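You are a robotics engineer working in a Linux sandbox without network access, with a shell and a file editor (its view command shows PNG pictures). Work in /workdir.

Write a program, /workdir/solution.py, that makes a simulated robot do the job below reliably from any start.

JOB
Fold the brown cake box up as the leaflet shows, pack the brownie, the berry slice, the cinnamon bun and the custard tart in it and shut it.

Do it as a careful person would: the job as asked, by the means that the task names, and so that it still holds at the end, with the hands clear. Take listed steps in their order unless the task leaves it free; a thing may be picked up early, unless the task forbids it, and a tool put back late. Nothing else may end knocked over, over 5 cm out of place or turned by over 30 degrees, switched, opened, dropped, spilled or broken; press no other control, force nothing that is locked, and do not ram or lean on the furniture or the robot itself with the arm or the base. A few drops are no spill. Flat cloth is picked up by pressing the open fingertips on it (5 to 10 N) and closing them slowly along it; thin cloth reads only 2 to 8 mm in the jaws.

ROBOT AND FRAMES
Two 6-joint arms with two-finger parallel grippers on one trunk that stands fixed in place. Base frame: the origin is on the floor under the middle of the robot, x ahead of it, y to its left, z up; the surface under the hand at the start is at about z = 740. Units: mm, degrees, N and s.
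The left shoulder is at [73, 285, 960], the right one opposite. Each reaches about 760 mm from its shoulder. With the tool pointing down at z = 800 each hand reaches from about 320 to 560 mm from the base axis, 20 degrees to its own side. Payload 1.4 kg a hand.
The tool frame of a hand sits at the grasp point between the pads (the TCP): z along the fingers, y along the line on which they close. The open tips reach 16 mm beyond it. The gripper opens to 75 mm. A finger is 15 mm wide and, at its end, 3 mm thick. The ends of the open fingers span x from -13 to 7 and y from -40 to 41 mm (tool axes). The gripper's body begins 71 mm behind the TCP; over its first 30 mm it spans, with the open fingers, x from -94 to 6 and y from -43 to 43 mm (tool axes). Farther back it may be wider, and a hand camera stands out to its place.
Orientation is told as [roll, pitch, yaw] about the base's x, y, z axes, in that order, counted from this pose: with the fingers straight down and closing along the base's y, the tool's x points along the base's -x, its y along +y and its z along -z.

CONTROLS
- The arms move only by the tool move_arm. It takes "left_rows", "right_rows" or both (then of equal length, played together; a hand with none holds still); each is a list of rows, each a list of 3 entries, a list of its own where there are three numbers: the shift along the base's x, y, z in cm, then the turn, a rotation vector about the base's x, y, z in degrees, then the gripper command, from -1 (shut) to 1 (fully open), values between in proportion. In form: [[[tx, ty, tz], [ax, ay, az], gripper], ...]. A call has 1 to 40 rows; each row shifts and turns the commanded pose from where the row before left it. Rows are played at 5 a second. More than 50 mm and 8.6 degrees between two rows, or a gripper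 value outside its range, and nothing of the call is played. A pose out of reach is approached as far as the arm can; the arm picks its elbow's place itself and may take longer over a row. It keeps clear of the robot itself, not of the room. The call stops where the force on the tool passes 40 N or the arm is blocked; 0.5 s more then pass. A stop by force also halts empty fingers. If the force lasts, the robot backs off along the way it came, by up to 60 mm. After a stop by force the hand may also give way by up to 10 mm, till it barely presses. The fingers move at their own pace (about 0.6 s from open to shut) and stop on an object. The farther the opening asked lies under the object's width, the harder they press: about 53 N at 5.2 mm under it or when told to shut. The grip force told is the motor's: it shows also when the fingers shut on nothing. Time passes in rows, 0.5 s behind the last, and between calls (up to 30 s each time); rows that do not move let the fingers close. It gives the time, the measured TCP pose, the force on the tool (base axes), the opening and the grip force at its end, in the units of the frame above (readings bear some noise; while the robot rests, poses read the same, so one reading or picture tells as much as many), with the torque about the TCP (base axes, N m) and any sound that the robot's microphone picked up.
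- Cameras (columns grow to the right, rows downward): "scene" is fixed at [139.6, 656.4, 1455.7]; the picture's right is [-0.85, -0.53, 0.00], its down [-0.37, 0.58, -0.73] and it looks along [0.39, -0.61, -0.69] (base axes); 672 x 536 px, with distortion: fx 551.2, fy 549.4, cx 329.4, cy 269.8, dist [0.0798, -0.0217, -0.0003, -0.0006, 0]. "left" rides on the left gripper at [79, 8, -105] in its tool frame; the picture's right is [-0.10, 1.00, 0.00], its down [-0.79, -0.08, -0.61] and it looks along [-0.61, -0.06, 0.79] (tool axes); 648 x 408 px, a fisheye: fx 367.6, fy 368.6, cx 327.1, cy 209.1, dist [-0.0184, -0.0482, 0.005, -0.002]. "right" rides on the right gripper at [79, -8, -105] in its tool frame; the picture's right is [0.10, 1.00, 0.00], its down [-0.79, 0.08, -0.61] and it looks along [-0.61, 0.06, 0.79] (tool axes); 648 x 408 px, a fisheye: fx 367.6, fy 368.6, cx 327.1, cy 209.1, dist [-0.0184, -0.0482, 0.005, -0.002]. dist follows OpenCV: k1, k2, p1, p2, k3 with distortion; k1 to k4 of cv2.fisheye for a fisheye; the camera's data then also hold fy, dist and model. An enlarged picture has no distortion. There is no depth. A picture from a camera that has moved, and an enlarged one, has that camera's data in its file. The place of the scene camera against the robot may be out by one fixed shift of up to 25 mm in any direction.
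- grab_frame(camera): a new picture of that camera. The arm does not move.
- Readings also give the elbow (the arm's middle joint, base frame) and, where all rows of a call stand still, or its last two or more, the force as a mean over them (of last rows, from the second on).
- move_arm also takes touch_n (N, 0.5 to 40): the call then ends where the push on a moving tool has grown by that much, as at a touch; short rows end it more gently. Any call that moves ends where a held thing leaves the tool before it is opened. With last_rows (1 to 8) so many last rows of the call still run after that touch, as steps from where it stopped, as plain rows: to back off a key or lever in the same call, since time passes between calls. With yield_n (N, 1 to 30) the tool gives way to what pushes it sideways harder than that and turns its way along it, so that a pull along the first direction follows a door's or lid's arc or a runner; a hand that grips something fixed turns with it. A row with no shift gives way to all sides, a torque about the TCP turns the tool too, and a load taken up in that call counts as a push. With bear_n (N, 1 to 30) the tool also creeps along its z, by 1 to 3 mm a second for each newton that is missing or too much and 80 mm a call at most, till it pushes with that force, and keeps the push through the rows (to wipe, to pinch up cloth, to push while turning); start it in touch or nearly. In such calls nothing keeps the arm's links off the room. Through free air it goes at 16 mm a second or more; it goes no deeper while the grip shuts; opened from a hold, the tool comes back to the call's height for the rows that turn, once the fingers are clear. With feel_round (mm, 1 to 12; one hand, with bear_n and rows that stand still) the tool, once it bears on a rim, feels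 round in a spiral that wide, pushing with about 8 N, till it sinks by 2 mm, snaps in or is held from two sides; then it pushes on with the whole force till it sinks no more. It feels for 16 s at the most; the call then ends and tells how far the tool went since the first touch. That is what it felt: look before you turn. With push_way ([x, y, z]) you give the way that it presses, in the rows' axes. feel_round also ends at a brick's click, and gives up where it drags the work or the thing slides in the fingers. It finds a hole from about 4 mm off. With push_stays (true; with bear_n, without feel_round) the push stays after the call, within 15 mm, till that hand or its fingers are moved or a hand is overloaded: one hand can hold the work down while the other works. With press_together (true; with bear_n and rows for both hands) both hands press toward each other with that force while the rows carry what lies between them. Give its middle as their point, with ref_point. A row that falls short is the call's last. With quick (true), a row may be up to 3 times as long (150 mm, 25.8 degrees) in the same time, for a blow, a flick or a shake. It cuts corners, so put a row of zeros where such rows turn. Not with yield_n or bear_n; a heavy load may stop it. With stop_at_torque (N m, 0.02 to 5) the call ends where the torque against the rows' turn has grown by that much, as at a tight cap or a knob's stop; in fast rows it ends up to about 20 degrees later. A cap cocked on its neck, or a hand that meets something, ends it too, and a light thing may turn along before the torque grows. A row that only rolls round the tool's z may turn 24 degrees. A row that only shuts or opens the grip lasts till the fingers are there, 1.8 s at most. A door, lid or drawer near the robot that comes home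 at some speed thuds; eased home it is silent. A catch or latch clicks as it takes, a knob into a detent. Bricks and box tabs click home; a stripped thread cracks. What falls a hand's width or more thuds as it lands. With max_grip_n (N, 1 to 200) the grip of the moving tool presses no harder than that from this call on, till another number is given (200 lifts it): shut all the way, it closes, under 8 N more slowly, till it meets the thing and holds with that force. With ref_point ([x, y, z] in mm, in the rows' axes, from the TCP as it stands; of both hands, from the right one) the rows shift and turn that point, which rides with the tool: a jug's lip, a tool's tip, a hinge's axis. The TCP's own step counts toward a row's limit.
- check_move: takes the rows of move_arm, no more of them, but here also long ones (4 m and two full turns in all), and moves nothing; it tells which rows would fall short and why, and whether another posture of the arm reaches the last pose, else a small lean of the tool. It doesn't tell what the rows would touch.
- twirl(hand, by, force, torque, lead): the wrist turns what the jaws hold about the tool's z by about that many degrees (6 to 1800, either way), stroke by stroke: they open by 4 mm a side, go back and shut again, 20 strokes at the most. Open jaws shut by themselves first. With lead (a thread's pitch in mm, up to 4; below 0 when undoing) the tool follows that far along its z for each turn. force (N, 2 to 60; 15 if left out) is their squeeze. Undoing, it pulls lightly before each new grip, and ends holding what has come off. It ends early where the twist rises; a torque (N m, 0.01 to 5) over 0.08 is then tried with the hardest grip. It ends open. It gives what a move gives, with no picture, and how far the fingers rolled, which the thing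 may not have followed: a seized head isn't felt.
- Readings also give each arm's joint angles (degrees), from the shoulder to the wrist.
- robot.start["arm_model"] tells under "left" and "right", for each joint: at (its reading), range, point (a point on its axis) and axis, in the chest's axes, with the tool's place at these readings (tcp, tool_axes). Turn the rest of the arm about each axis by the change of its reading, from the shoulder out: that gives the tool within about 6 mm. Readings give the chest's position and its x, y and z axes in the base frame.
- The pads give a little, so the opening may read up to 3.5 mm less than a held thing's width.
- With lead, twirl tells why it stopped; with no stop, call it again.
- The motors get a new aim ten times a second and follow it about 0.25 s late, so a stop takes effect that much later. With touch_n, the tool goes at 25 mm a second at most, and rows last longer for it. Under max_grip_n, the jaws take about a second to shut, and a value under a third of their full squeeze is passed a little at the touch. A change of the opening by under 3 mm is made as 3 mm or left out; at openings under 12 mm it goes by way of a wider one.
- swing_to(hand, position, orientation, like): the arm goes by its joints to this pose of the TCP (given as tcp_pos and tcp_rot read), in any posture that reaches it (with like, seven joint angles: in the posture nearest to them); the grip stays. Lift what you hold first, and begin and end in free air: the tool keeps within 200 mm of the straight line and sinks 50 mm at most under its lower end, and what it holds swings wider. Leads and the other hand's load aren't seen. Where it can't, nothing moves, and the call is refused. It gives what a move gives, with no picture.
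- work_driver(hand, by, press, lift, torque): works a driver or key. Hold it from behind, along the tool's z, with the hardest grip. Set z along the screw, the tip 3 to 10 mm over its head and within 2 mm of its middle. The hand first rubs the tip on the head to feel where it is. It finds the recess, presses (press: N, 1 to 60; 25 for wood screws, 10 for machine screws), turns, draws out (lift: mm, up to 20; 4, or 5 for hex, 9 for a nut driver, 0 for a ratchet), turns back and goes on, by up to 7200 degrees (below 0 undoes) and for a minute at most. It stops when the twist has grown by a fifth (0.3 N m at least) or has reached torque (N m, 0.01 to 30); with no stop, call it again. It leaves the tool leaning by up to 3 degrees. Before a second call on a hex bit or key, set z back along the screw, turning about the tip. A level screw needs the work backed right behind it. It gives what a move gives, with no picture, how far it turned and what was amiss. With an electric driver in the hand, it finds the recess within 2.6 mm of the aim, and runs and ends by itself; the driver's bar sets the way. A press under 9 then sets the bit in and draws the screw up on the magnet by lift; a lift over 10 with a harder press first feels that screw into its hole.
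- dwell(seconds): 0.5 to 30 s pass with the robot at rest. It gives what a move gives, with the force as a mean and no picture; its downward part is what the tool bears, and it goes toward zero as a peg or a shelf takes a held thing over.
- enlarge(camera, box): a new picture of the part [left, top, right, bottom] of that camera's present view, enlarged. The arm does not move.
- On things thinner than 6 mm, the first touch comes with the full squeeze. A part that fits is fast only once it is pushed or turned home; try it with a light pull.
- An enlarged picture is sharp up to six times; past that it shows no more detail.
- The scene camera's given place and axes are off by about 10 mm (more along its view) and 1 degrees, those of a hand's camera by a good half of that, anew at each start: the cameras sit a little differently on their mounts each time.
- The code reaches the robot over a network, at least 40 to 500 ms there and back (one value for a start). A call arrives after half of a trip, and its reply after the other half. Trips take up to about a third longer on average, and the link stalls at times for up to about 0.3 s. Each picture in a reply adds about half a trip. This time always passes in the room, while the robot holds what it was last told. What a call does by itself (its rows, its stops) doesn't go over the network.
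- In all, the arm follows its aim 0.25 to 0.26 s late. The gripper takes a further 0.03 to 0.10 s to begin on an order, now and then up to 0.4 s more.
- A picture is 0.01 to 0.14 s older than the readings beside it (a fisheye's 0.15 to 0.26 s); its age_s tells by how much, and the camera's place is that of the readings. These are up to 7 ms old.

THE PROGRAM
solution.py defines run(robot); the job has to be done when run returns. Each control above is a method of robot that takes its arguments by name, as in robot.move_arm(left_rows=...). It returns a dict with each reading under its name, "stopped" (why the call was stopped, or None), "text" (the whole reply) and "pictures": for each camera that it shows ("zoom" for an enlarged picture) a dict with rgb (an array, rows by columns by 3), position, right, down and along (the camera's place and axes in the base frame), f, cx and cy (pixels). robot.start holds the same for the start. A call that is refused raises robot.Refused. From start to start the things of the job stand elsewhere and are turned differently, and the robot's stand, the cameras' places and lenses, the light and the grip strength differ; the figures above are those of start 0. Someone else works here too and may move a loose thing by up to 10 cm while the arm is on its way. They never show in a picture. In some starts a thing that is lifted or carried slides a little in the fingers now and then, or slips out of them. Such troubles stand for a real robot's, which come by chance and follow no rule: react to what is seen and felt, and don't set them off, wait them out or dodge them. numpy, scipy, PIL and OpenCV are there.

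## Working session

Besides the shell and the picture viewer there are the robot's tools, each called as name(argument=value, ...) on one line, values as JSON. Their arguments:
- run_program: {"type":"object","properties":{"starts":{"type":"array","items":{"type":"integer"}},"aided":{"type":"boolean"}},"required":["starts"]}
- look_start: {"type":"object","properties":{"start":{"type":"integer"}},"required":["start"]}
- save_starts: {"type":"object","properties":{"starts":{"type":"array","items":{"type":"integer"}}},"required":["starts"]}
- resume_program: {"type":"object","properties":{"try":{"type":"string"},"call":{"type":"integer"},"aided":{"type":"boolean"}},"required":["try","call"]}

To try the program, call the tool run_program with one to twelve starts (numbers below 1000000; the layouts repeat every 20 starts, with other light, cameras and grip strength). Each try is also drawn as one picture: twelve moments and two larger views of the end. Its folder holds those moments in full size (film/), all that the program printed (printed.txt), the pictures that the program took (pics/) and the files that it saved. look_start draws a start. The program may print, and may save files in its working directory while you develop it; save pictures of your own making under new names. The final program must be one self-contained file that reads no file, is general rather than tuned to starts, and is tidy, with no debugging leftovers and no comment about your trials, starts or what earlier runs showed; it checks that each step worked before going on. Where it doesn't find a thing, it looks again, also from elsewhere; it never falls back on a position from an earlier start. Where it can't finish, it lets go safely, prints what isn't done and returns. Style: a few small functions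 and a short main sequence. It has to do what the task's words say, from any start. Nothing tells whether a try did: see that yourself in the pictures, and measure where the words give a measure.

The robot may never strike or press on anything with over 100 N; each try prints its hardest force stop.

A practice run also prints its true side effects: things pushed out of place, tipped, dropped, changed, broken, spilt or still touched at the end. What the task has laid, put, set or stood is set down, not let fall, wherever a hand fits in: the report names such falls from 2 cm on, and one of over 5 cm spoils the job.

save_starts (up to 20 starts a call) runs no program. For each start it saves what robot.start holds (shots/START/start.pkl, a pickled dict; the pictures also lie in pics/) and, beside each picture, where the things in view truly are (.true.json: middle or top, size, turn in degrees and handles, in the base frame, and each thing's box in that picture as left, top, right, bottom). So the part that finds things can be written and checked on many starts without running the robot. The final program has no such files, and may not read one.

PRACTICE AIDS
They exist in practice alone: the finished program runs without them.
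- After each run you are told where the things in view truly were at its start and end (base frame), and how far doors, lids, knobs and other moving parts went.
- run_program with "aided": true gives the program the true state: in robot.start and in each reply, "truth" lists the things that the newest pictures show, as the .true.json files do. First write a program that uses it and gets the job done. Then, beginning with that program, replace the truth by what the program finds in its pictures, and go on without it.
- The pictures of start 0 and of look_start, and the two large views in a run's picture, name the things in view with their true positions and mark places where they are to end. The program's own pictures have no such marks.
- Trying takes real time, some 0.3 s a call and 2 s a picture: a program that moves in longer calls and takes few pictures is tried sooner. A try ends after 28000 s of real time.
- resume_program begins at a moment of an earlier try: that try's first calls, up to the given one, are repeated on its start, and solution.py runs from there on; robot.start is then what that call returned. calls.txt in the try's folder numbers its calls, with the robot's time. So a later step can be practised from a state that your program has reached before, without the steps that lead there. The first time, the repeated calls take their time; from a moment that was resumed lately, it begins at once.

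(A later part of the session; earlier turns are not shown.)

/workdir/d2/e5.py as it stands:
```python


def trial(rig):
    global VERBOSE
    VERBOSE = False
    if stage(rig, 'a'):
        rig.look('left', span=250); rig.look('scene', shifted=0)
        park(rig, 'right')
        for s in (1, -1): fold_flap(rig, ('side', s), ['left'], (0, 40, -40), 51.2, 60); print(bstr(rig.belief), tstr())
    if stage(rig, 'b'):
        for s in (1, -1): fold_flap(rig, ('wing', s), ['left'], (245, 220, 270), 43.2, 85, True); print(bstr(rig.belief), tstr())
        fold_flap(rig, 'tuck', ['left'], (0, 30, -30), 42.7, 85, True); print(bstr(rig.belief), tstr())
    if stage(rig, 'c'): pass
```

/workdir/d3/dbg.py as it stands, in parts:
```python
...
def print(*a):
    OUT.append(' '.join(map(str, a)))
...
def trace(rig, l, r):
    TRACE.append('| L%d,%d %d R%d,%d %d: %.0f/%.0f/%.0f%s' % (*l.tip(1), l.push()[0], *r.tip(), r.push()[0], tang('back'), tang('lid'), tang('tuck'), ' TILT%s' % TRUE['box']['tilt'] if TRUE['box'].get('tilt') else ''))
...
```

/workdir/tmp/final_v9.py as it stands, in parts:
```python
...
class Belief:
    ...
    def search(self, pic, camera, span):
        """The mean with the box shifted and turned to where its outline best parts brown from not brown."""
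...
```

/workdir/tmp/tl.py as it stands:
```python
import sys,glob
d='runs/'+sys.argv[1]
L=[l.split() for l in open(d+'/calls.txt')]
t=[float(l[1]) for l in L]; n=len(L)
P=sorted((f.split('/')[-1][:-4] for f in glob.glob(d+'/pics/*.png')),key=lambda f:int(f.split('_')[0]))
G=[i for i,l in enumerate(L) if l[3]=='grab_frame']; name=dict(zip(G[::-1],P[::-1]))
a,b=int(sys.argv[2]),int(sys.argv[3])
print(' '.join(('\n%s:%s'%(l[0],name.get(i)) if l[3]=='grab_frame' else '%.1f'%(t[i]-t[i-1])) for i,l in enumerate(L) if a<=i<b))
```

```bash
cd /workdir && wc -l solution.py tmp/final_v9.py && cat solution.py && echo ------- && cat tmp/halt.py && echo ------- && cat d3/final.sh && echo ---- && cat d3/cakes.py
```

```text
    4 solution.py
 1930 tmp/final_v9.py
 1934 total
def run(robot):
    s = robot.start
    print(s['clock'], s['right_width'], s['right_gripper_force'])
    robot.move_arm(right_rows=[[[0, 0, 0], [0, 0, 0], 1]] * 5)
-------
OFF = 0.3
def run(robot):
    s = robot.start
    print(s['clock'], s['right_width'], s['right_gripper_force'])
    g = (s['right_width'] + OFF) / 37.5 - 1
    for dz in (0, 0, 0, 1, -1):
        s = robot.move_arm(right_rows=[[[0, 0, dz], [0, 0, 0], g]])
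        print(s['clock'], s['right_width'], s['right_gripper_force'], s['stopped'])
-------
#!/bin/bash
cd /workdir/d3
( cat head.txt; for m in geo arm blank eye belief rig core survey carry sides flaps front lid cakes close main; do cat $m.py; done ) | grep -v '# DEBUG$' | python3 -c "
import sys,re; print(re.sub(r'\n{4,}','\n\n\n',sys.stdin.read()).rstrip())" > /workdir/solution.py
cd /workdir; python3 d3/lint.py; wc solution.py
----


# ---------------------------------------------------------------- the cakes

CAKES = {'brownie': (52, 52), 'berry slice': (58, 46), 'cinnamon bun': (50,), 'custard tart': (54,)}
HUES = {'brownie': (0.57, 1), 'berry slice': (1, 99), 'cinnamon bun': (0.1, 0.57), 'custard tart': (0.1, 0.57)}
SQUEEZED = {'brownie': (45, 45), 'berry slice': (51, 39), 'cinnamon bun': (45, 45), 'custard tart': (45, 45)}  # with no dent yet
SLOTS = np.array([(-35, 36), (35, 36), (-35, -32), (35, -32)])
LEANS = (25, 30, 20, 35, 40, 44, 10, 0)
FOOT, CARRIED = TABLE + 7, TABLE + 63


def cake_colours(view):
    """At the height of the cakes' tops: the redness; a hue that glare does not change, 0 for grey; and what may be card."""
    (pic, camera), grid = view, GRID + 24 * Z
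    red, green, blue = np.moveaxis(top_view([view], grid), 2, 0)
    hue = np.nan_to_num((red - green) / np.maximum(red - blue, 0.01)) * (red**2 - green**2 > 0.105 * np.minimum(red, 1)**2)
    hue[(sample(pic['grey'], project(pic, apply(inv(camera), grid))) > 243) & (blue > 0.8 * red)] = 1.4  # icing, in glare
    return red, hue, (hue < 0.57) & (blue > 0.5 * red)


def cake_top(colours, name, near, box):
    """Where, about that point, the colours are those of a cake's top."""
    (red, hue, card), (low, high), off = colours, HUES[name], np.linalg.norm(GRID - near, axis=2)
    top = (hue > low) & (hue <= high) & (off < 30 + 10 * len(CAKES[name])) & (red > 0.6 * np.median(red[off < 15]))
    return grown(grown(top & ~(card & (np.abs(apply(inv(box), near)[:2]).max() < 125)), 1), -2)


def find_cakes(view, box, likely):
    """For each cake that a picture shows well: how steeply it is seen, its name, and the frame under it with x along its longer side."""
    red, hue, card = colours = cake_colours(view)
    yellow = grown(cv2.blur(((hue > 0.1) & (hue < 0.37) & ~card).astype(float), (13, 13)) > 0.25, 3)
    for (name, (low, high)), where in zip(HUES.items(), (likely, likely, likely & ~yellow, likely & yellow)):
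        share = cv2.blur(((hue > low) & (hue <= high) & ~card).astype(float), (13, 13)) * where
        for patch in sorted(patches(share > 0.6), key=lambda patch: -share[patch].max())[:3]:
            near = GRID[patch & (share > share[patch].max() - 0.02)].mean(0)
            top, steep = cake_top(colours, name, near, box), unit(view[1][:3, 3] - near - 24 * Z)[2]
            if steep > 0.7 and (top & where).sum() > top.sum() / 2 and np.isfinite(red[np.linalg.norm(GRID - near, axis=2) < 28]).all():
                frame, half = frame_round(GRID[patches(top)[0]])
                frame = at_height(frame, FOOT) @ pose(R=rot(Z, 90 * (half[1] > half[0])))
                sized = np.abs(np.sort(2 * half + 17 - 4 * len(CAKES[name])) - sorted(CAKES[name])).max() < 13
                if sized and (name != 'cinnamon bun' or cake_shift(view, name, frame) is not None):  # the bun has the card's hue
                    yield steep, name, frame
                    break


def cake_shift(view, name, cake):
    """How far a cake lies from this frame, told by the outline of its top, of a round one by the far half; None if it is not about there."""
    (pic, camera), half = view, np.array(CAKES[name]) / 2
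    sight, n = unit((cake - camera)[:3, 3] + 22 * Z), np.array([rot(Z, a) @ X for a in range(5, 360, 10)])
    n = n[(n @ cake[:3, :3].T @ sight > -0.24) | (len(half) > 1)]
    P = n * (half if len(half) == 1 else (half / np.abs(n[:, :2])).min(1, keepdims=True)) + (17 if name == 'cinnamon bun' else 21) * Z
    shifts = (GRID[:37, :37] - GRID[18, 18]).reshape(-1, 3) / 2
    inner, outer = (np.log(sample(pic['colour'], project(pic, apply(inv(camera), apply(cake, P + d * n) + shifts[:, None]))) + 10) for d in (-2.5, 2.5))
    score = np.minimum(np.abs(inner - outer).max(2) / 0.6 + 5 * np.ptp(inner - outer, axis=2), 1).mean(1) - (shifts @ sight / 80)**2
    if score.max() > np.clip(-1.35 * sight[2], 0.6, 0.85):
        return shifts[score > score.max() - 0.04].mean(0)


def overlook_tracks(middle, box, angles):
    """Looks down past the fingertips at a point of the table."""
    out = unit([middle[0] - 60, middle[1] + 300, 0])
    for tilt, far, turn in product((0, 12, 24), (350, 300), (-90, 90, -60, 60, -30, 30, 0)):
        way = unit(np.tan(np.radians(tilt)) * out - Z)
        eye = tool_pose([*middle, TABLE + 25] - far * way, way, rot(Z, turn) @ -out)
        yield (tilt, far, turn), [[(eye @ pose(TIP, rot(Y, 26)) @ pose([-79, 0, 105]), 75)]]


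def seek_cakes(rig):
    """Looks into the box and at the slate, and then round about, till it has seen all four cakes."""
    box, slate, found, rig.cakes = rig.belief.box()[:2, 3], rig.slate[:2, 3], [], {}
    likely = (np.linalg.norm(GRID[:, :, None, :2] - [box, slate], axis=3).min(2) < 230) & (GRID[..., 0] > rig.table_edge + 20)
    for middle in (box, slate, (box + slate) / 2, box - [40, 30], *(slate + way for way in ([0, -110], [110, 0], [-110, 0], [0, 110])), box + [60, -120]):
        tracks = partial(overlook_tracks, middle)
        room, key, _ = roomiest(choices(rig, 'right', tracks), other_arm(rig, 'right'))
        if room > 6:
            go_to(rig, 'right', tracks, key)
            rig.look('right', spans=(0, 130) if middle is box else (0,))
            found += find_cakes(rig.view, rig.belief.box(), likely)
            rig.cakes = {name: frame for _, name, frame in sorted(found, key=lambda cake: cake[0])}
            noted_cakes([rig.view], None, rig.cakes)  # DEBUG
        apart = all(np.linalg.norm((A - B)[:3, 3]) > 40 for A, B in combinations(rig.cakes.values(), 2))
        if apart and len(rig.cakes) == len(CAKES) and (middle is not box or not loose_cakes(rig)):
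            rig.food = cake_solids(rig, CAKES)
            return
    raise Trouble('a cake is not found')


def cake_solids(rig, names):
    return [block([-27, -27, 0], [27, 27, 27], rig.cakes[name]) for name in names]


def slot_offsets(rig, name):
    """How far a cake lies from each of the four places in the box."""
    return np.abs(apply(inv(rig.belief.box()), rig.cakes[name][:3, 3])[:2] - SLOTS).max(1)


def loose_cakes(rig):
    return [name for name in CAKES if slot_offsets(rig, name).min() > 13]


def cake_grasp(lean):
    return back(tool_pose(16 * Z, rot(Y, -lean) @ -Z, -X), -8)


def slot_frame(box, slot):
    return box @ pose([*slot, CARD + 2], rot(Z, 90))


def put_tracks(slot, leans, box, angles):
    for lean in leans:
        put = slot_frame(box, slot)
        yield lean, [[(T @ cake_grasp(lean), 0) for T in (at_height(put, CARRIED), put)]]


def packing_room(rig, box):
    return min(room_for(rig, 'right', [partial(put_tracks, slot, (25, 30) if slot[1] > 0 else (40,))], (), box) for slot in SLOTS)


def pack_tracks(name, cake, slot, box, angles):
    """Takes a cake, carries it low and level, or else tipping it a little, and sets it down at that place in the box."""
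    size, put = CAKES[name], slot_frame(box, slot)
    for tip, lean, turn in product((0, 12), LEANS, (0, 180, 90, 270) if len(size) > 1 else range(0, 360, 30)):
        take, grasps = cake @ pose(R=rot(Z, turn)), [cake_grasp(a) for a in np.linspace(lean - tip, lean, 9)]
        way, T = [(B @ grasp, 0) for B, grasp in zip(between(at_height(take, CARRIED), at_height(put, CARRIED), 9), grasps)], take @ grasps[0]
        yield (lean, turn, tip), ([(above(back(T, 60), 25), 75), (above(T, 35), 75), (T, 75)], way, [(put @ grasps[-1], 0)])


def reach_cake(rig, name, tracks, key):
    """Comes to a cake, with a last look from just over it. Gives the rest of the track."""
    cake, state = rig.cakes[name], (rig.belief.box(), rig.belief.angles())
    go_to(rig, 'right', partial(tracks, cake), key)
    follow(rig, 'right', dict(tracks(cake, *state))[key][0][1:2], step=15, wait=2)
    pic, camera = rig.picture('right')
    shift, across = cake_shift((pic, camera(rig.belief.mean)), name, cake), rig.tool('right')[:3, 1]
    noted_cakes([(pic, camera(rig.belief.mean))], None, {name: cake}); print('  %s off' % name, None if shift is None else shift[:2] @ (cake[:3, :3] @ rot(Z, key[1]))[:2, :2], key)  # DEBUG
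    if shift is None or np.linalg.norm(shift) > 22 or abs(shift @ across) > 13:
        raise Trouble(f'the {name} is not where it was')
    come, *rest = dict(tracks(pose((shift + shift @ across * across) / 2) @ cake, *state))[key]
    rig.settle('right', come[1][0], 1.2)
    follow(rig, 'right', come[2:], step=8)
    if rig.push('right')[2] < -8:
        raise Trouble('a finger has come down on something')
    rig.settle('right', come[2][0], 1.5)
    return rest


def squeeze(rig, opening):
    """Leaves the fingers at this opening; gives their force, as the middle one of three readings, or 0 if they give way."""
    forces = []
    for _ in range(3):
        rig.grip('right', opening)
        if rig.width('right') > opening + 1:
            print('  gave way', opening, rig.width('right'))  # DEBUG
            return 0
        forces.append(rig.last['right_gripper_force'])
    return np.median(forces)


def hold_gently(rig, least):
    """Closes softly on a cake, no farther than to this opening, and halts. A slack or tight hold is taken anew, as changing it would dent."""
    for force in (1.3, 1.4, 1.6, 1.8, 2, 2.2):
        rig.grip('right', least + 0.7, max_grip_n=force, wait=15)
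        tell(rig, 'right', 'grip')  # DEBUG
        if rig.last['right_gripper_force'] < 3.5:
            if squeeze(rig, rig.width('right') + 0.3) > 1.2:  # a small step may be made as 3 mm, so it is asked outward
                return
            if rig.width('right') < least + 1:  # the cake is narrower than thought
                least -= 3
        rig.grip('right', 75, wait=4)
    raise Trouble('the fingers get no hold on the cake')


def move_cake(rig, way, put):
    """Lifts the cake that the fingers hold, carries it along these poses and sets it down."""
    opening = rig.opening['right']
    for poses, pace, within in ((way[:1], 10, np.inf), (way[1:], 25, 1.2), ([above(put, 9)], 8, 1.5)):
        if rig.last['right_gripper_force'] < 0.5 and squeeze(rig, opening) < 0.25:
            raise Trouble('the cake is not in the hand')
        follow(rig, 'right', [(T, opening) for T in poses], step=pace, turn=5)
        rig.settle('right', poses[-1], within)
    rig.play({'right': [(above(rig.command['right'], -7), opening)]}, step=3)
    tell(rig, 'right', 'put')  # DEBUG
    rig.grip('right', opening + 13, wait=5)
    follow(rig, 'right', [(way[-1], opening + 13)], step=10)


def pack_cake(rig):
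    """Packs the loose cake that is easiest to bring to the next free place."""
    loose, plans = loose_cakes(rig), []
    for name in [name for name in loose if slot_offsets(rig, name).min() < 45] or loose:
        free = np.all([slot_offsets(rig, other) > 54 for other in CAKES if other != name], axis=0)
        rig.food = cake_solids(rig, set(loose) - {name})
        for slot in SLOTS[free][:1]:
            room, key, _ = roomiest(choices(rig, 'right', partial(pack_tracks, name, rig.cakes[name], slot)), other_arm(rig, 'right'), 15)
            plans.append((room, name, key, slot))
    name, key, slot = needs_room(max(plans, key=lambda plan: plan[0], default=[-np.inf]))
    on_slate = np.abs(apply(inv(rig.slate), rig.cakes[name][:3, 3])[:2]).max() < 95
    way, [(put, _)] = reach_cake(rig, name, lambda cake, *state: pack_tracks(name, cake, slot, *state), key)
    way, taken = [T for T, _ in way], rig.tool('right')
    hold_gently(rig, SQUEEZED[name][key[1] % 180 == 0])
    try:
        move_cake(rig, way, put if on_slate else above(put, 7))
    except Trouble:
        move_cake(rig, way[:1] * 2, taken)  # a cake that is still in the hand goes back to its place
        raise


def pack_cakes(rig):
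    for _ in range(14):
        try:
            if 'right' in rig.busy or packing_room(rig, rig.belief.box()) < 0:
                shift_box(rig, (370, 80, -25), partial(packing_room, rig))
            seek_cakes(rig)
            if not loose_cakes(rig):
                in_box(); print('    seen:', *[apply(inv(rig.belief.box()), c[:3, 3])[:2].round() for c in rig.cakes.values()])  # DEBUG
                return
            pack_cake(rig)
        except Trouble as trouble:
            print(f'Another try to pack a cake: {trouble}.')
            let_go(rig)
    raise Trouble('could not pack the cakes')
```

```bash
cd /workdir && cat d3/e5.py && echo ------ && cat tmp/hs.py && echo ----- && cat tmp/verify.py && ls
```

```text
def take_tracks(name, cake, box, angles):
    for lean, turn in product(LEANS, (0, 180, 90, 270) if len(CAKES[name]) > 1 else range(0, 360, 30)):
        T = cake @ pose(R=rot(Z, turn)) @ cake_grasp(lean)
        yield (lean, turn, 0), ([(above(back(T, 60), 25), 75), (above(T, 35), 75), (T, 75)], [(above(T, 40), 0)])


def trial(rig):
    rng = np.random.default_rng(3)
    survey(rig)
    seek_cakes(rig)
    s = lambda: '%.1f/%.1f' % (rig.last['right_width'], rig.last['right_gripper_force'])
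    for name in CAKES:
        try:
            seek_cakes(rig) if name != 'brownie' else 0
            rig.food = cake_solids(rig, set(CAKES) - {name})
            key = choose(rig, 'right', partial(take_tracks, name, rig.cakes[name]))
            reach_cake(rig, name, partial(take_tracks, name), key)
            T = rig.tool('right')
            for i in range(10):
                print('  %s off ' % name)
                hold_gently(rig, SQUEEZED[name][key[1] % 180 == 0]); opening = rig.opening['right']; out = [s()]
                follow(rig, 'right', [(above(T, 45), opening)], step=10); out.append(s())
                follow(rig, 'right', [(pose([0, y, 0]) @ above(T, 45), opening) for y in (50, 0)], step=25); out.append(s())
                f = squeeze(rig, opening); out.append('%.1f/%.1f' % (rig.width('right'), f))
                print('H', name[:3], *out)
                if f < 0.25: break
                follow(rig, 'right', [(above(T, 7), opening)], step=10); rig.settle('right', above(T, 7), 1.5)
                rig.play({'right': [(above(rig.command['right'], -7), opening)]}, step=3)
                rig.grip('right', 75, wait=3, max_grip_n=200); rig.settle('right', T, 1.5)
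            rig.grip('right', 75, wait=2)
            withdraw(rig, 'right')
        except Trouble as t:
            print('Another', t); let_go(rig)
------
import glob,numpy as np,sys
for r in sorted(glob.glob('runs/%s_*'%sys.argv[1])):
    T=open(r+'/trace.txt').read().split('\n'); n=0
    print(r,'lifts',sum(l.startswith('H') for l in T),'closings',sum(l.startswith('  grip') for l in T),'gave',sum('gave' in l for l in T))
    for l in T:
        w=l.split()
        if 'Another' in l or 'gave' in l: print('   ',n,l[:60])
        if w and w[0]=='H':
            a=np.array([list(map(float,t.split('/'))) for t in w[2:]]); n+=1
            if np.ptp(a[:,0])>0.6 or a[-1,1]<0.5: print('   ',n,l)
-----
import sys,glob,json,cv2,numpy as np
tiles=[]
for d in sorted(glob.glob('runs/'+sys.argv[1])):
    P=sorted(glob.glob(d+'/pics/*.png'),key=lambda f:int(f.split('/')[-1].split('_')[0]))
    def high(f):
        j=json.load(open(f[:-3]+'json')); return 'right' in f and j['position'][2]>1040 and j['position'][1]>-60
    R=[f for f in P if high(f)]; row=[]
    for f in (R[-1] if R else P[-1],P[-1]):
        im=cv2.imread(f); b=cv2.blur(((im[...,2].astype(int)-im[...,0])>0.3*im.mean(2)).astype(np.float32),(151,151)); y,x=np.unravel_index(b.argmax(),b.shape)
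        y=np.clip(y,150,258); x=np.clip(x,190,458); row.append(cv2.resize(im[y-150:y+150,x-190:x+190] if row else im[:380,84:564],(250,198),interpolation=cv2.INTER_AREA))
    t=np.hstack(row); cv2.putText(t,d.split('start')[1],(3,14),0,0.55,(0,255,255),2); tiles.append(t)
while len(tiles)%3: tiles.append(np.zeros_like(tiles[0]))
cv2.imwrite('tmp/v.png',np.vstack([np.hstack(tiles[i:i+3]) for i in range(0,len(tiles),3)]))
__pycache__
d2
d3
d3_old
dev
pics
runs
shots
solution.py
start0
tmp
```

```bash
cd /workdir && cp tmp/halt.py solution.py && cat solution.py && python3 tmp/tl.py 136_start389 88 98
```

```text
OFF = 0.3
def run(robot):
    s = robot.start
    print(s['clock'], s['right_width'], s['right_gripper_force'])
    g = (s['right_width'] + OFF) / 37.5 - 1
    for dz in (0, 0, 0, 1, -1):
        s = robot.move_arm(right_rows=[[[0, 0, dz], [0, 0, 0], g]])
        print(s['clock'], s['right_width'], s['right_gripper_force'], s['stopped'])
0.9 0.8 1.8 5.6 1.1 0.8 0.8 1.8 5.6 0.8
```

resume_program(try="136_start389", call=92)

```text
start 389: the program ran to its end; ended at 162 s after 5 calls; force stops 0; side effects: brownie is still touched; picture: runs/139_start389/film.png
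truly, at the start (base frame, mm): brown cake box middle [364.0, 199.0, 741.0], turned 18.0 degrees; brownie middle [397.0, -235.0, 759.0], turned -59.0 degrees; brown cake box inside top [363.0, 201.0, 743.0], turned 18.0 degrees; berry slice middle [439.0, -313.0, 759.0], turned -65.0 degrees; cinnamon bun middle [314.0, -279.0, 761.0], turned -42.0 degrees; custard tart middle [356.0, -356.0, 759.0], turned -62.0 degrees; serving slate middle [377.0, -296.0, 744.0], turned -62.0 degrees; brown cake box left front ear middle [294.0, 53.0, 741.0], turned to -0.0 degrees (shut 90.0, open 0.0); brown cake box left side middle [257.0, 164.0, 741.0], turned to 0.0 degrees (shut 90.0, open 0.0); brown cake box front wall middle [400.0, 88.0, 741.0], turned to -0.0 degrees (shut 90.0, open 0.0); brown cake box wall top middle [409.0, 61.0, 741.0], turned to -0.0 degrees (shut 90.0, open 0.0); brown cake box inner wall middle [418.0, 34.0, 741.0], turned to 0.0 degrees (shut 90.0, open 0.0); brown cake box left back ear middle [221.0, 275.0, 741.0], turned to 0.0 degrees (shut 90.0, open 0.0); brown cake box back wall middle [327.0, 311.0, 741.0], turned to -0.0 degrees (shut 90.0, open 0.0); brown cake box right front ear middle [507.0, 123.0, 741.0], turned to -0.0 degrees (shut 90.0, open 0.0); brown cake box right side middle [470.0, 234.0, 741.0], turned to 0.0 degrees (shut 90.0, open 0.0)
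truly, at the end (base frame, mm): brown cake box middle [364.0, 199.0, 741.0], turned 18.0 degrees; brownie middle [398.0, -236.0, 759.0], turned -59.0 degrees; brown cake box inside top [363.0, 201.0, 743.0], turned 18.0 degrees; berry slice middle [439.0, -313.0, 759.0], turned -65.0 degrees; cinnamon bun middle [314.0, -279.0, 761.0], turned -42.0 degrees; custard tart middle [356.0, -356.0, 759.0], turned -62.0 degrees; serving slate middle [377.0, -296.0, 744.0], turned -62.0 degrees; brown cake box lid flap middle [259.0, 519.0, 741.0], turned to 0.0 degrees (shut 90.0, open 0.0); brown cake box lid middle [292.0, 417.0, 741.0], turned to 0.0 degrees (shut 90.0, open 0.0); brown cake box inner wall middle [418.0, 34.0, 741.0], turned to 0.0 degrees (shut 90.0, open 0.0); brown cake box right lid wing middle [388.0, 452.0, 741.0], turned to 0.0 degrees (shut 90.0, open 0.0); brown cake box left lid wing middle [194.0, 389.0, 741.0], turned to 0.0 degrees (shut 90.0, open 0.0); brown cake box wall top middle [409.0, 61.0, 741.0], turned to -0.0 degrees (shut 90.0, open 0.0); brown cake box left front ear middle [294.0, 53.0, 741.0], turned to -0.0 degrees (shut 90.0, open 0.0); brown cake box front wall middle [400.0, 88.0, 741.0], turned to -0.0 degrees (shut 90.0, open 0.0); brown cake box back wall middle [327.0, 311.0, 741.0], turned to -0.0 degrees (shut 90.0, open 0.0)
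truly, parts that move: brown cake box left front ear turns from 90 (shut) to 0 (open) degrees: -0 at the start, -0 to -0 on the way, -0 at the end; brown cake box left side turns from 90 (shut) to 0 (open) degrees: 0 at the start, 0 to 0 on the way, 0 at the end; brown cake box front wall turns from 90 (shut) to 0 (open) degrees: -0 at the start, -0 to -0 on the way, -0 at the end; brown cake box wall top turns from 90 (shut) to 0 (open) degrees: -0 at the start, -0 to -0 on the way, -0 at the end; brown cake box inner wall turns from 90 (shut) to 0 (open) degrees: 0 at the start, 0 to 0 on the way, 0 at the end; brown cake box left back ear turns from 90 (shut) to 0 (open) degrees: 0 at the start, 0 to 0 on the way, 0 at the end; brown cake box back wall turns from 90 (shut) to 0 (open) degrees: -0 at the start, -0 to -0 on the way, -0 at the end; brown cake box right front ear turns from 90 (shut) to 0 (open) degrees: -0 at the start, -0 to -0 on the way, -0 at the end
157.5 48.3 0.9
158.6 48.3 1.2 None
159.4 48.3 0.8 None
160.2 48.3 1.6 None
161.0 48.6 1.7 None
161.8 48.3 1.7 None
```

```bash
cd /workdir && cat tmp/tl.py && sed -n 84,104p runs/136_start389/calls.txt | cut -c1-220 && head -60 runs/136_start389/trace.txt | cut -c1-160 && grep -n "def grip" -A14 d3/rig.py
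```

```text
import sys,glob
d='runs/'+sys.argv[1]
L=[l.split() for l in open(d+'/calls.txt')]
t=[float(l[1]) for l in L]; n=len(L)
P=sorted((f.split('/')[-1][:-4] for f in glob.glob(d+'/pics/*.png')),key=lambda f:int(f.split('_')[0]))
G=[i for i,l in enumerate(L) if l[3]=='grab_frame']; name=dict(zip(G[::-1],P[::-1]))
a,b=int(sys.argv[2]),int(sys.argv[3])
print(' '.join(('\n%s:%s'%(l[0],name.get(i)) if l[3]=='grab_frame' else '%.1f'%(t[i]-t[i-1])) for i,l in enumerate(L) if a<=i<b))
84 139.1 s move_arm
85 140.4 s move_arm
86 142.0 s move_arm
87 147.6 s move_arm
88 148.4 s move_arm
89 149.3 s move_arm
90 150.1 s move_arm
91 151.9 s move_arm
92 157.5 s move_arm
93 158.6 s move_arm
94 159.4 s move_arm
95 160.2 s move_arm
96 162.0 s move_arm
97 167.6 s move_arm
98 168.4 s move_arm
99 169.2 s move_arm
100 170.1 s move_arm
101 171.9 s move_arm
102 175.6 s move_arm
103 178.2 s move_arm
104 179.1 s move_arm
edge 174.0 slate [ 385. -298.  120.] 1 (np.True_, np.True_, np.True_, np.False_, np.True_) B[363 201 739.9 18.7 ]
  room 15 (0, 270, 0)
  brownie off [5.4 1.4] (0, 270, 0)
  brownie off 
  grip [-103. -418.   15.] w47.5/1.9 F [ 2.  0. -0.] T[364 199 741 18.0 ]
H bro 47.5/2.0 47.5/1.9 47.5/2.0 47.5/2.3
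  brownie off 
  grip [-103. -417.   16.] w46.7/2.5 F [ 0.  1. -1.] T[364 199 741 18.0 ]
H bro 46.7/2.4 46.7/2.8 46.7/2.5 46.7/2.1
  brownie off 
  grip [-103. -418.   15.] w46.7/2.4 F [ 1.  1. -1.] T[364 199 741 18.0 ]
H bro 46.7/2.4 46.7/2.6 46.7/2.5 46.7/2.8
  brownie off 
  grip [-104. -417.   15.] w49.8/1.0 F [ 0.  0. -0.] T[364 199 741 18.0 ]
  grip [-105. -416.   15.] w44.8/3.6 F [0. 1. 2.] T[364 199 741 18.0 ]
  grip [-105. -416.   16.] w46.0/2.4 F [ 1.  1. -1.] T[364 199 741 18.0 ]
H bro 46.0/2.7 46.0/2.6 46.0/2.3 46.0/2.1
  brownie off 
  grip [-104. -419.   15.] w47.9/1.7 F [ 0. -1. -1.] T[364 199 741 18.0 ]
  grip [-104. -419.   15.] w48.3/1.5 F [ 1.  1. -1.] T[364 199 741 18.0 ]
  grip [-104. -419.   15.] w48.3/0.8 F [ 0. -1. -1.] T[364 199 741 18.0 ]
  grip [-103. -418.   15.] w46.0/1.5 F [ 2. -1. -1.] T[364 199 741 18.0 ]
H bro 46.0/1.6 46.0/0.9 46.0/1.3 46.0/1.4
  brownie off 
  grip [-103. -417.   15.] w45.6/1.5 F [ 0.  0. -0.] T[364 199 741 18.0 ]
H bro 45.6/1.5 45.6/1.7 45.6/1.4 45.6/1.4
  brownie off 
  grip [-103. -418.   15.] w46.0/1.0 F [-1.  0.  0.] T[364 199 741 18.0 ]
H bro 46.0/1.5 46.0/0.9 46.0/1.2 46.0/1.1
  brownie off 
  grip [-102. -417.   15.] w44.5/2.5 F [ 1. -0.  0.] T[364 199 741 18.0 ]
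H bro 44.5/1.6 44.5/2.2 44.5/2.4 44.5/2.3
  brownie off 
  grip [-103. -418.   16.] w44.5/2.1 F [ 1. -1. -2.] T[364 199 741 18.0 ]
H bro 44.5/2.4 44.5/1.9 44.5/2.8 44.5/2.2
  brownie off 
  grip [-103. -418.   14.] w46.4/0.5 F [ 1.  0. -0.] T[364 199 741 18.0 ]
  grip [-102. -418.   14.] w44.5/1.0 F [-0.  0. -0.] T[364 199 741 18.0 ]
H bro 44.5/2.1 44.5/1.9 44.5/1.9 44.5/2.1
  room 15 (35, 270, 0)
  berry slice off [9.7 2.7] (35, 270, 0)
  berry slice off 
  grip [ -86. -513.   18.] w52.8/2.2 F [-1.  0. -2.] T[364 199 741 18.0 ]
H ber 52.8/1.9 52.8/2.1 52.8/2.5 52.8/2.2
  berry slice off 
  grip [ -86. -514.   17.] w53.2/2.3 F [ 0. -1. -1.] T[364 199 741 18.0 ]
H ber 53.2/2.0 53.2/1.8 53.2/1.5 53.2/2.0
  berry slice off 
  grip [ -87. -514.   17.] w53.6/1.9 F [-0. -1.  0.] T[364 199 741 18.0 ]
H ber 53.6/1.8 53.6/1.7 53.6/1.5 53.6/1.5
  berry slice off 
  grip [ -89. -513.   16.] w53.6/1.6 F [-1. -0. -2.] T[364 199 741 18.0 ]
H ber 53.6/1.7 53.6/1.4 53.6/2.0 53.6/1.7
  berry slice off 
  grip [ -89. -513.   16.] w53.6/2.4 F [1. 0. 0.] T[364 199 741 18.0 ]
H ber 53.6/1.8 53.6/1.7 53.6/1.8 53.6/1.5
  berry slice off 
  grip [ -88. -514.   16.] w53.6/1.9 F [-0. -0.  1.] T[364 199 741 18.0 ]
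H ber 53.6/1.6 53.6/1.5 53.6/1.9 53.6/1.7
  berry slice off 
101:    def grip(self, hand, opening, **options):
102-        return self.play({hand: [(self.command[hand], opening)]}, **options)
103-
104-    def settle(self, hand, T, within=0.8):
105-        """Takes up what the joints' friction leaves of a move through free air."""
106-        for _ in range(4):
107-            if np.linalg.norm(apply(self.tool(hand), TIP) - apply(T, TIP)) < within:
108-                break
109-            q = ik(hand, self.command[hand]) + self.joints_for(hand, T) - ik(hand, self.reading(hand))
110-            if np.isnan(q[0]) or not self.play({hand: [(fk(hand, in_range(q)), self.opening[hand])]}):
111-                break
112-
113-    def push(self, hand):
114-        return -np.array(self.last[hand + '_ft_force'])
115-
```

resume_program(try="136_start389", call=102)

```text
start 389: the program ran to its end; ended at 180 s after 5 calls; force stops 0; side effects: brownie broken; brownie is still touched; picture: runs/140_start389/film.png
truly, at the start (base frame, mm): brown cake box middle [364.0, 199.0, 741.0], turned 18.0 degrees; brownie middle [397.0, -235.0, 759.0], turned -59.0 degrees; brown cake box inside top [363.0, 201.0, 743.0], turned 18.0 degrees; berry slice middle [439.0, -313.0, 759.0], turned -65.0 degrees; cinnamon bun middle [314.0, -279.0, 761.0], turned -42.0 degrees; custard tart middle [356.0, -356.0, 759.0], turned -62.0 degrees; serving slate middle [377.0, -296.0, 744.0], turned -62.0 degrees; brown cake box left front ear middle [294.0, 53.0, 741.0], turned to -0.0 degrees (shut 90.0, open 0.0); brown cake box left side middle [257.0, 164.0, 741.0], turned to 0.0 degrees (shut 90.0, open 0.0); brown cake box front wall middle [400.0, 88.0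, 741.0], turned to -0.0 degrees (shut 90.0, open 0.0); brown cake box wall top middle [409.0, 61.0, 741.0], turned to -0.0 degrees (shut 90.0, open 0.0); brown cake box inner wall middle [418.0, 34.0, 741.0], turned to 0.0 degrees (shut 90.0, open 0.0); brown cake box left back ear middle [221.0, 275.0, 741.0], turned to 0.0 degrees (shut 90.0, open 0.0); brown cake box back wall middle [327.0, 311.0, 741.0], turned to -0.0 degrees (shut 90.0, open 0.0); brown cake box right front ear middle [507.0, 123.0, 741.0], turned to -0.0 degrees (shut 90.0, open 0.0); brown cake box right side middle [470.0, 234.0, 741.0], turned to 0.0 degrees (shut 90.0, open 0.0)
truly, at the end (base frame, mm): brown cake box middle [364.0, 199.0, 741.0], turned 18.0 degrees; brownie middle [398.0, -236.0, 761.0], turned -59.0 degrees; brown cake box inside top [363.0, 201.0, 743.0], turned 18.0 degrees; berry slice middle [439.0, -313.0, 759.0], turned -65.0 degrees; cinnamon bun middle [314.0, -279.0, 761.0], turned -42.0 degrees; custard tart middle [356.0, -356.0, 759.0], turned -62.0 degrees; serving slate middle [377.0, -296.0, 744.0], turned -62.0 degrees; brown cake box lid flap middle [259.0, 519.0, 741.0], turned to 0.0 degrees (shut 90.0, open 0.0); brown cake box lid middle [292.0, 417.0, 741.0], turned to 0.0 degrees (shut 90.0, open 0.0); brown cake box inner wall middle [418.0, 34.0, 741.0], turned to 0.0 degrees (shut 90.0, open 0.0); brown cake box right lid wing middle [388.0, 452.0, 741.0], turned to 0.0 degrees (shut 90.0, open 0.0); brown cake box left lid wing middle [194.0, 389.0, 741.0], turned to 0.0 degrees (shut 90.0, open 0.0); brown cake box wall top middle [409.0, 61.0, 741.0], turned to -0.0 degrees (shut 90.0, open 0.0); brown cake box left front ear middle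 [294.0, 53.0, 741.0], turned to -0.0 degrees (shut 90.0, open 0.0); brown cake box front wall middle [400.0, 88.0, 741.0], turned to -0.0 degrees (shut 90.0, open 0.0); brown cake box back wall middle [327.0, 311.0, 741.0], turned to -0.0 degrees (shut 90.0, open 0.0)
truly, parts that move: brown cake box left front ear turns from 90 (shut) to 0 (open) degrees: -0 at the start, -0 to -0 on the way, -0 at the end; brown cake box left side turns from 90 (shut) to 0 (open) degrees: 0 at the start, 0 to 0 on the way, 0 at the end; brown cake box front wall turns from 90 (shut) to 0 (open) degrees: -0 at the start, -0 to -0 on the way, -0 at the end; brown cake box wall top turns from 90 (shut) to 0 (open) degrees: -0 at the start, -0 to -0 on the way, -0 at the end; brown cake box inner wall turns from 90 (shut) to 0 (open) degrees: 0 at the start, 0 to 0 on the way, 0 at the end; brown cake box left back ear turns from 90 (shut) to 0 (open) degrees: 0 at the start, 0 to 0 on the way, 0 at the end; brown cake box back wall turns from 90 (shut) to 0 (open) degrees: -0 at the start, -0 to -0 on the way, -0 at the end; brown cake box right front ear turns from 90 (shut) to 0 (open) degrees: -0 at the start, -0 to -0 on the way, -0 at the end
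175.6 46.0 0.0
176.4 46.0 1.4 None
177.3 46.0 1.0 None
178.1 46.0 1.7 None
178.9 46.0 0.5 None
179.7 46.0 1.5 None
```

```bash
cd /workdir && python3 tmp/tl.py 136_start389 10 200; sed -n 1,100p d3/rig.py
```

```text
11:014_right 4.4 
13:017_right 4.3 
15:019_right 4.0 
17:022_right 2.3 1.9 
20:025_right 0.9 0.8 0.8 0.8 1.7 5.6 0.8 0.8 1.0 1.8 1.4 0.8 0.8 0.8 1.4 1.3 1.6 5.4 0.8 0.8 0.9 1.6 1.5 0.8 0.8 0.8 1.5 1.2 1.6 5.4 0.8 0.8 0.8 1.6 1.4 0.8 0.9 0.8 1.4 0.8 0.8 1.2 1.6 0.8 5.5 0.8 0.8 0.8 1.8 5.9 0.8 1.8 3.0 2.6 0.8 0.8 0.8 1.7 1.4 0.8 0.8 0.8 1.4 0.8 1.3 1.6 5.6 0.8 0.9 0.8 1.8 5.6 1.1 0.8 0.8 1.8 5.6 0.8 0.8 0.9 1.8 3.7 2.6 0.9 0.8 0.8 1.6 1.4 0.8 0.8 0.9 1.4 0.8 1.2 1.6 3.7 0.7 2.2 0.8 0.8 0.8 1.6 1.4 0.8 0.8 0.9 1.4 1.2 1.6 3.1 2.8 0.9 0.8 0.8 1.6 1.4 0.8 0.8 0.8 1.4 0.8 1.2 1.6 2.8 3.2 0.8 0.9 0.8 1.6 1.4 0.8 0.8 0.9 1.4 1.2 1.6 3.0 3.0 0.8 0.8 0.8 1.7 1.4 0.8 0.8 0.8 1.4 0.8 1.2 1.7 5.6 0.8 0.8 0.8 1.8 2.8 3.2 0.9 0.8 0.8 1.6 1.4 0.8 0.8 0.9 1.4 0.8 1.2 1.7 0.8 0.8 1.3 2.6 2.3 
195:227_right 4.1 
197:229_right 3.2 1.9 
200:233_right


# ---------------------------------------------------------------- the robot

TIP = np.array([0, 0, 16.0])


class Trouble(Exception):
    """A step did not work."""


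class Rig:
    """The robot, moved by where its hands truly are."""

    def __init__(self, robot):
        self.robot, self.last, self.belief = robot, robot.start, Belief()
        self.command = {hand: self.reading(hand) for hand in SIDE}
        self.opening = {hand: 75.0 for hand in SIDE}
        self.told = {hand: inv(self.reading(hand)) @ camera_pose(robot.start['pictures'][hand]) for hand in SIDE}
        self.mount, self.mount_fit, self.looked_from = dict(self.told), dict.fromkeys(SIDE, 0), dict(self.command)
        self.leaflet, self.food, self.cakes, self.table_edge, self.slate, self.view = [], [], {}, 0, None, None
        self.busy, self.clicks, self.grip_key, self.grasp, self.last_key, self.failed_key = set(), 0, None, None, None, None
        for hand in SIDE:
            self.fit_mount(hand, prepare(robot.start['pictures'][hand], self.mount[hand], self.width(hand)))

    def fit_mount(self, hand, pic):
        """Takes a camera's place on its hand from the picture that shows the open fingers best."""
        if self.mount_fit[hand] < 0.8 and self.width(hand) > 50:
            fit, mount = camera_in_hand(pic, self.told[hand], self.width(hand))
            if fit > self.mount_fit[hand]:
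                self.mount_fit[hand], self.mount[hand] = fit, mount

    def reading(self, hand):
        return pose(self.last[hand + '_tcp_pos'], Rotation.from_euler('xyz', self.last[hand + '_tcp_rot'], degrees=True).as_matrix() @ DOWN)

    def joints(self, hand):
        return np.delete(np.array(self.last[hand + '_joint angles'], float), 2)

    def width(self, hand):
        return min(75.0, self.last[hand + '_width'])

    def tool(self, hand):
        """Where the tool truly is."""
        return self.reading(hand) @ twist(self.belief.error(hand, self.joints(hand)) @ self.belief.mean)

    def joints_for(self, hand, T):
        q = self.belief.joints(hand, T)
        if not np.isnan(q[0]):
            q = ik(hand, T @ inv(twist(self.belief.error(hand, q) @ self.belief.mean)))
        if np.isnan(q[0]):
            raise Trouble(f'the {hand} hand cannot reach {T[:3, 3].round()}')
        return in_range(q)

    def aim(self, hand, T, force=None, at=TIP):
        """The pose to command so that the soft arm comes to T, pushing with that force at that point of the tool."""
        q = self.joints_for(hand, T)
        return fk(hand, q if force is None else in_range(q + torques(hand, q, force, at) / STIFFNESS))

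    def steps(self, hand, way, step, turn):
        """Divides a list of (commanded pose, opening) into rows' worth."""
        steps, last = [], self.command[hand]
        for T, opening in way:
            shift, spin = T[:3, 3] - last[:3, 3], untwist(T @ inv(last))[3:]
            n = int(max(np.linalg.norm(shift) / step, np.linalg.norm(spin) / turn)) + 1
            steps += [(pose(last[:3, 3] + shift * i / n, twist(np.r_[0, 0, 0, spin * i / n])[:3, :3] @ last[:3, :3]), opening) for i in range(1, n + 1)]
            last = T
        return steps

    def row(self, hand, T, opening):
        shift, spin = T[:3, 3] - self.command[hand][:3, 3], untwist(T @ inv(self.command[hand]))[3:]
        self.command[hand], self.opening[hand] = T, opening
        return [(shift / 10).tolist(), spin.tolist(), float(np.clip(opening / 37.5 - 1, -1, 1))]

    def play(self, ways, step=40, turn=8, wait=0, **options):
        """Moves one hand or both along their ways; false if they did not get to the end."""
        for call in range(60):
            if not ways:
                return True
            steps = {hand: self.steps(hand, way, step, turn) for hand, way in ways.items()}
            count = max(map(len, steps.values())) + wait
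            steps = {hand: s + s[-1:] * (count - len(s)) for hand, s in steps.items()}
            self.last = self.robot.move_arm(**{hand + '_rows': [self.row(hand, *s) for s in steps[hand][:40]] for hand in steps}, **options)
            note(self, ways)  # DEBUG
            text, played = self.last['text'], 40
            self.clicks += text.count('click')
            if short := re.search(r'out of reach\D*(\d+)', text):
                self.command.update({hand: self.reading(hand) if f'{hand} hand out of' in text else s[int(short[1]) - 1][0] for hand, s in steps.items()})
                return False
            if self.last['stopped']:
                holding = {hand: [(self.command[hand], self.opening[hand])] for hand in self.busy - set(ways)}
                self.command = {hand: self.reading(hand) for hand in SIDE}
                if 'left the tool' not in text or not self.play(holding, step=15):
                    return False
                played = int(re.search(r'stopped in row (\d+)', text)[1]) - (call < 4)
            ways, wait = {hand: s[played:] for hand, s in steps.items() if s[played:]}, 0
        return False

    def go(self, hand, T, opening=None, force=None, at=TIP, **options):
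        return self.play({hand: [(self.aim(hand, T, force, at), self.opening[hand] if opening is None else opening)]}, **options)
```

```bash
cd /workdir && cp tmp/final_v9.py solution.py && ls runs | sed 's/_start.*//' | uniq -c | tail -22 | tr '\n' ' ' && cat > tmp/wf.py <<'E'
import glob,re,numpy as np,sys,cv2
D={}
for r in sorted(glob.glob('runs/1[23]*_*')):
    try: T=open(r+'/trace.txt').read().split('\n')
    except Exception: continue
    name=None
    for l in T:
        m=re.match(r'  (brownie|berry slice|cinnamon bun|custard tart) off',l)
        if m:
            name=m[1]
            k=re.search(r'\((\d+), (\d+), (\d+)\)',l)
            if k: key=tuple(map(int,k.groups()))
        m=re.match(r'  grip .* w([\d.]+)/([\d.]+)',l)
        if m and name: D.setdefault(name+(' %d'%(key[1]%180) if name=='berry slice' else ''),[]).append((float(m[1]),float(m[2]),int(r.split('start')[1]),int(r.split('/')[1][:3])))
im=np.full((5*200,900,3),255,np.uint8)
for i,(n,v) in enumerate(sorted(D.items())):
    v=np.array(v); print(n,len(v),'starts',len(set(v[:,2])),'width pct',np.percentile(v[:,0],[0,1,10,50,90,99,100]).round(1))
    # per start: width at 2 N by a common slope
    S=sorted(set(v[:,2])); A=np.c_[v[:,0],np.array([[s==t for t in S] for s in v[:,2]],float)]
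    ok=v[:,1]>0.6; c=np.linalg.lstsq(A[ok],v[ok,1],rcond=None)[0]
    print('   slope',c[0].round(2),'w@2N',np.sort((2-c[1:])/c[0]).round(1))
    for w,f,s,_ in v: cv2.circle(im,(int((w-32)*32+np.random.rand()*8-4),int(i*200+190-f*30)),2,tuple(int(x) for x in np.random.default_rng(int(s)).integers(0,220,3)),-1)
    cv2.putText(im,n,(5,i*200+15),0,0.5,(0,0,0),1)
    for w in range(34,60,2): cv2.putText(im,str(w),((w-32)*32-8,i*200+199),0,0.35,(0,0,0),1)
    for f in range(1,6): cv2.line(im,(0,i*200+190-f*30),(900,i*200+190-f*30),(215,215,215),1)
cv2.imwrite('tmp/wf.png',im)
E
python3 tmp/wf.py
```

```text
     10 119       8 120       6 121       5 122       6 123      10 124       1 125       1 126       1 127       1 128       1 129      10 130      10 131       1 132       3 133       4 134       1 135       5 136       1 137       1 138       1 139       1 140 berry slice 0 75 starts 6 width pct [38.9 39.4 40.4 41.4 44.  45.6 45.6]
   slope -0.17 w@2N [39.4 39.7 41.9 42.4 43.5 46.9]
berry slice 90 89 starts 4 width pct [49.6 51.1 52.1 53.3 54.1 57.2 57.4]
   slope -0.17 w@2N [50.5 50.6 51.4 53.6]
brownie 125 starts 8 width pct [43.2 44.1 46.  47.3 47.5 51.  51.4]
   slope -0.25 w@2N [45.3 45.6 46.1 46.3 46.4 46.8 47.7 50.1]
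cinnamon bun 161 starts 7 width pct [43.1 43.5 46.1 47.  50.9 51.4 51.8]
   slope -0.49 w@2N [47.4 47.6 47.6 47.8 47.8 48.  48.8]
custard tart 180 starts 8 width pct [42.9 44.4 46.1 46.7 50.9 52.  52.4]
   slope -0.32 w@2N [47.2 47.4 47.5 47.6 47.9 48.  48.4 49.5]
```

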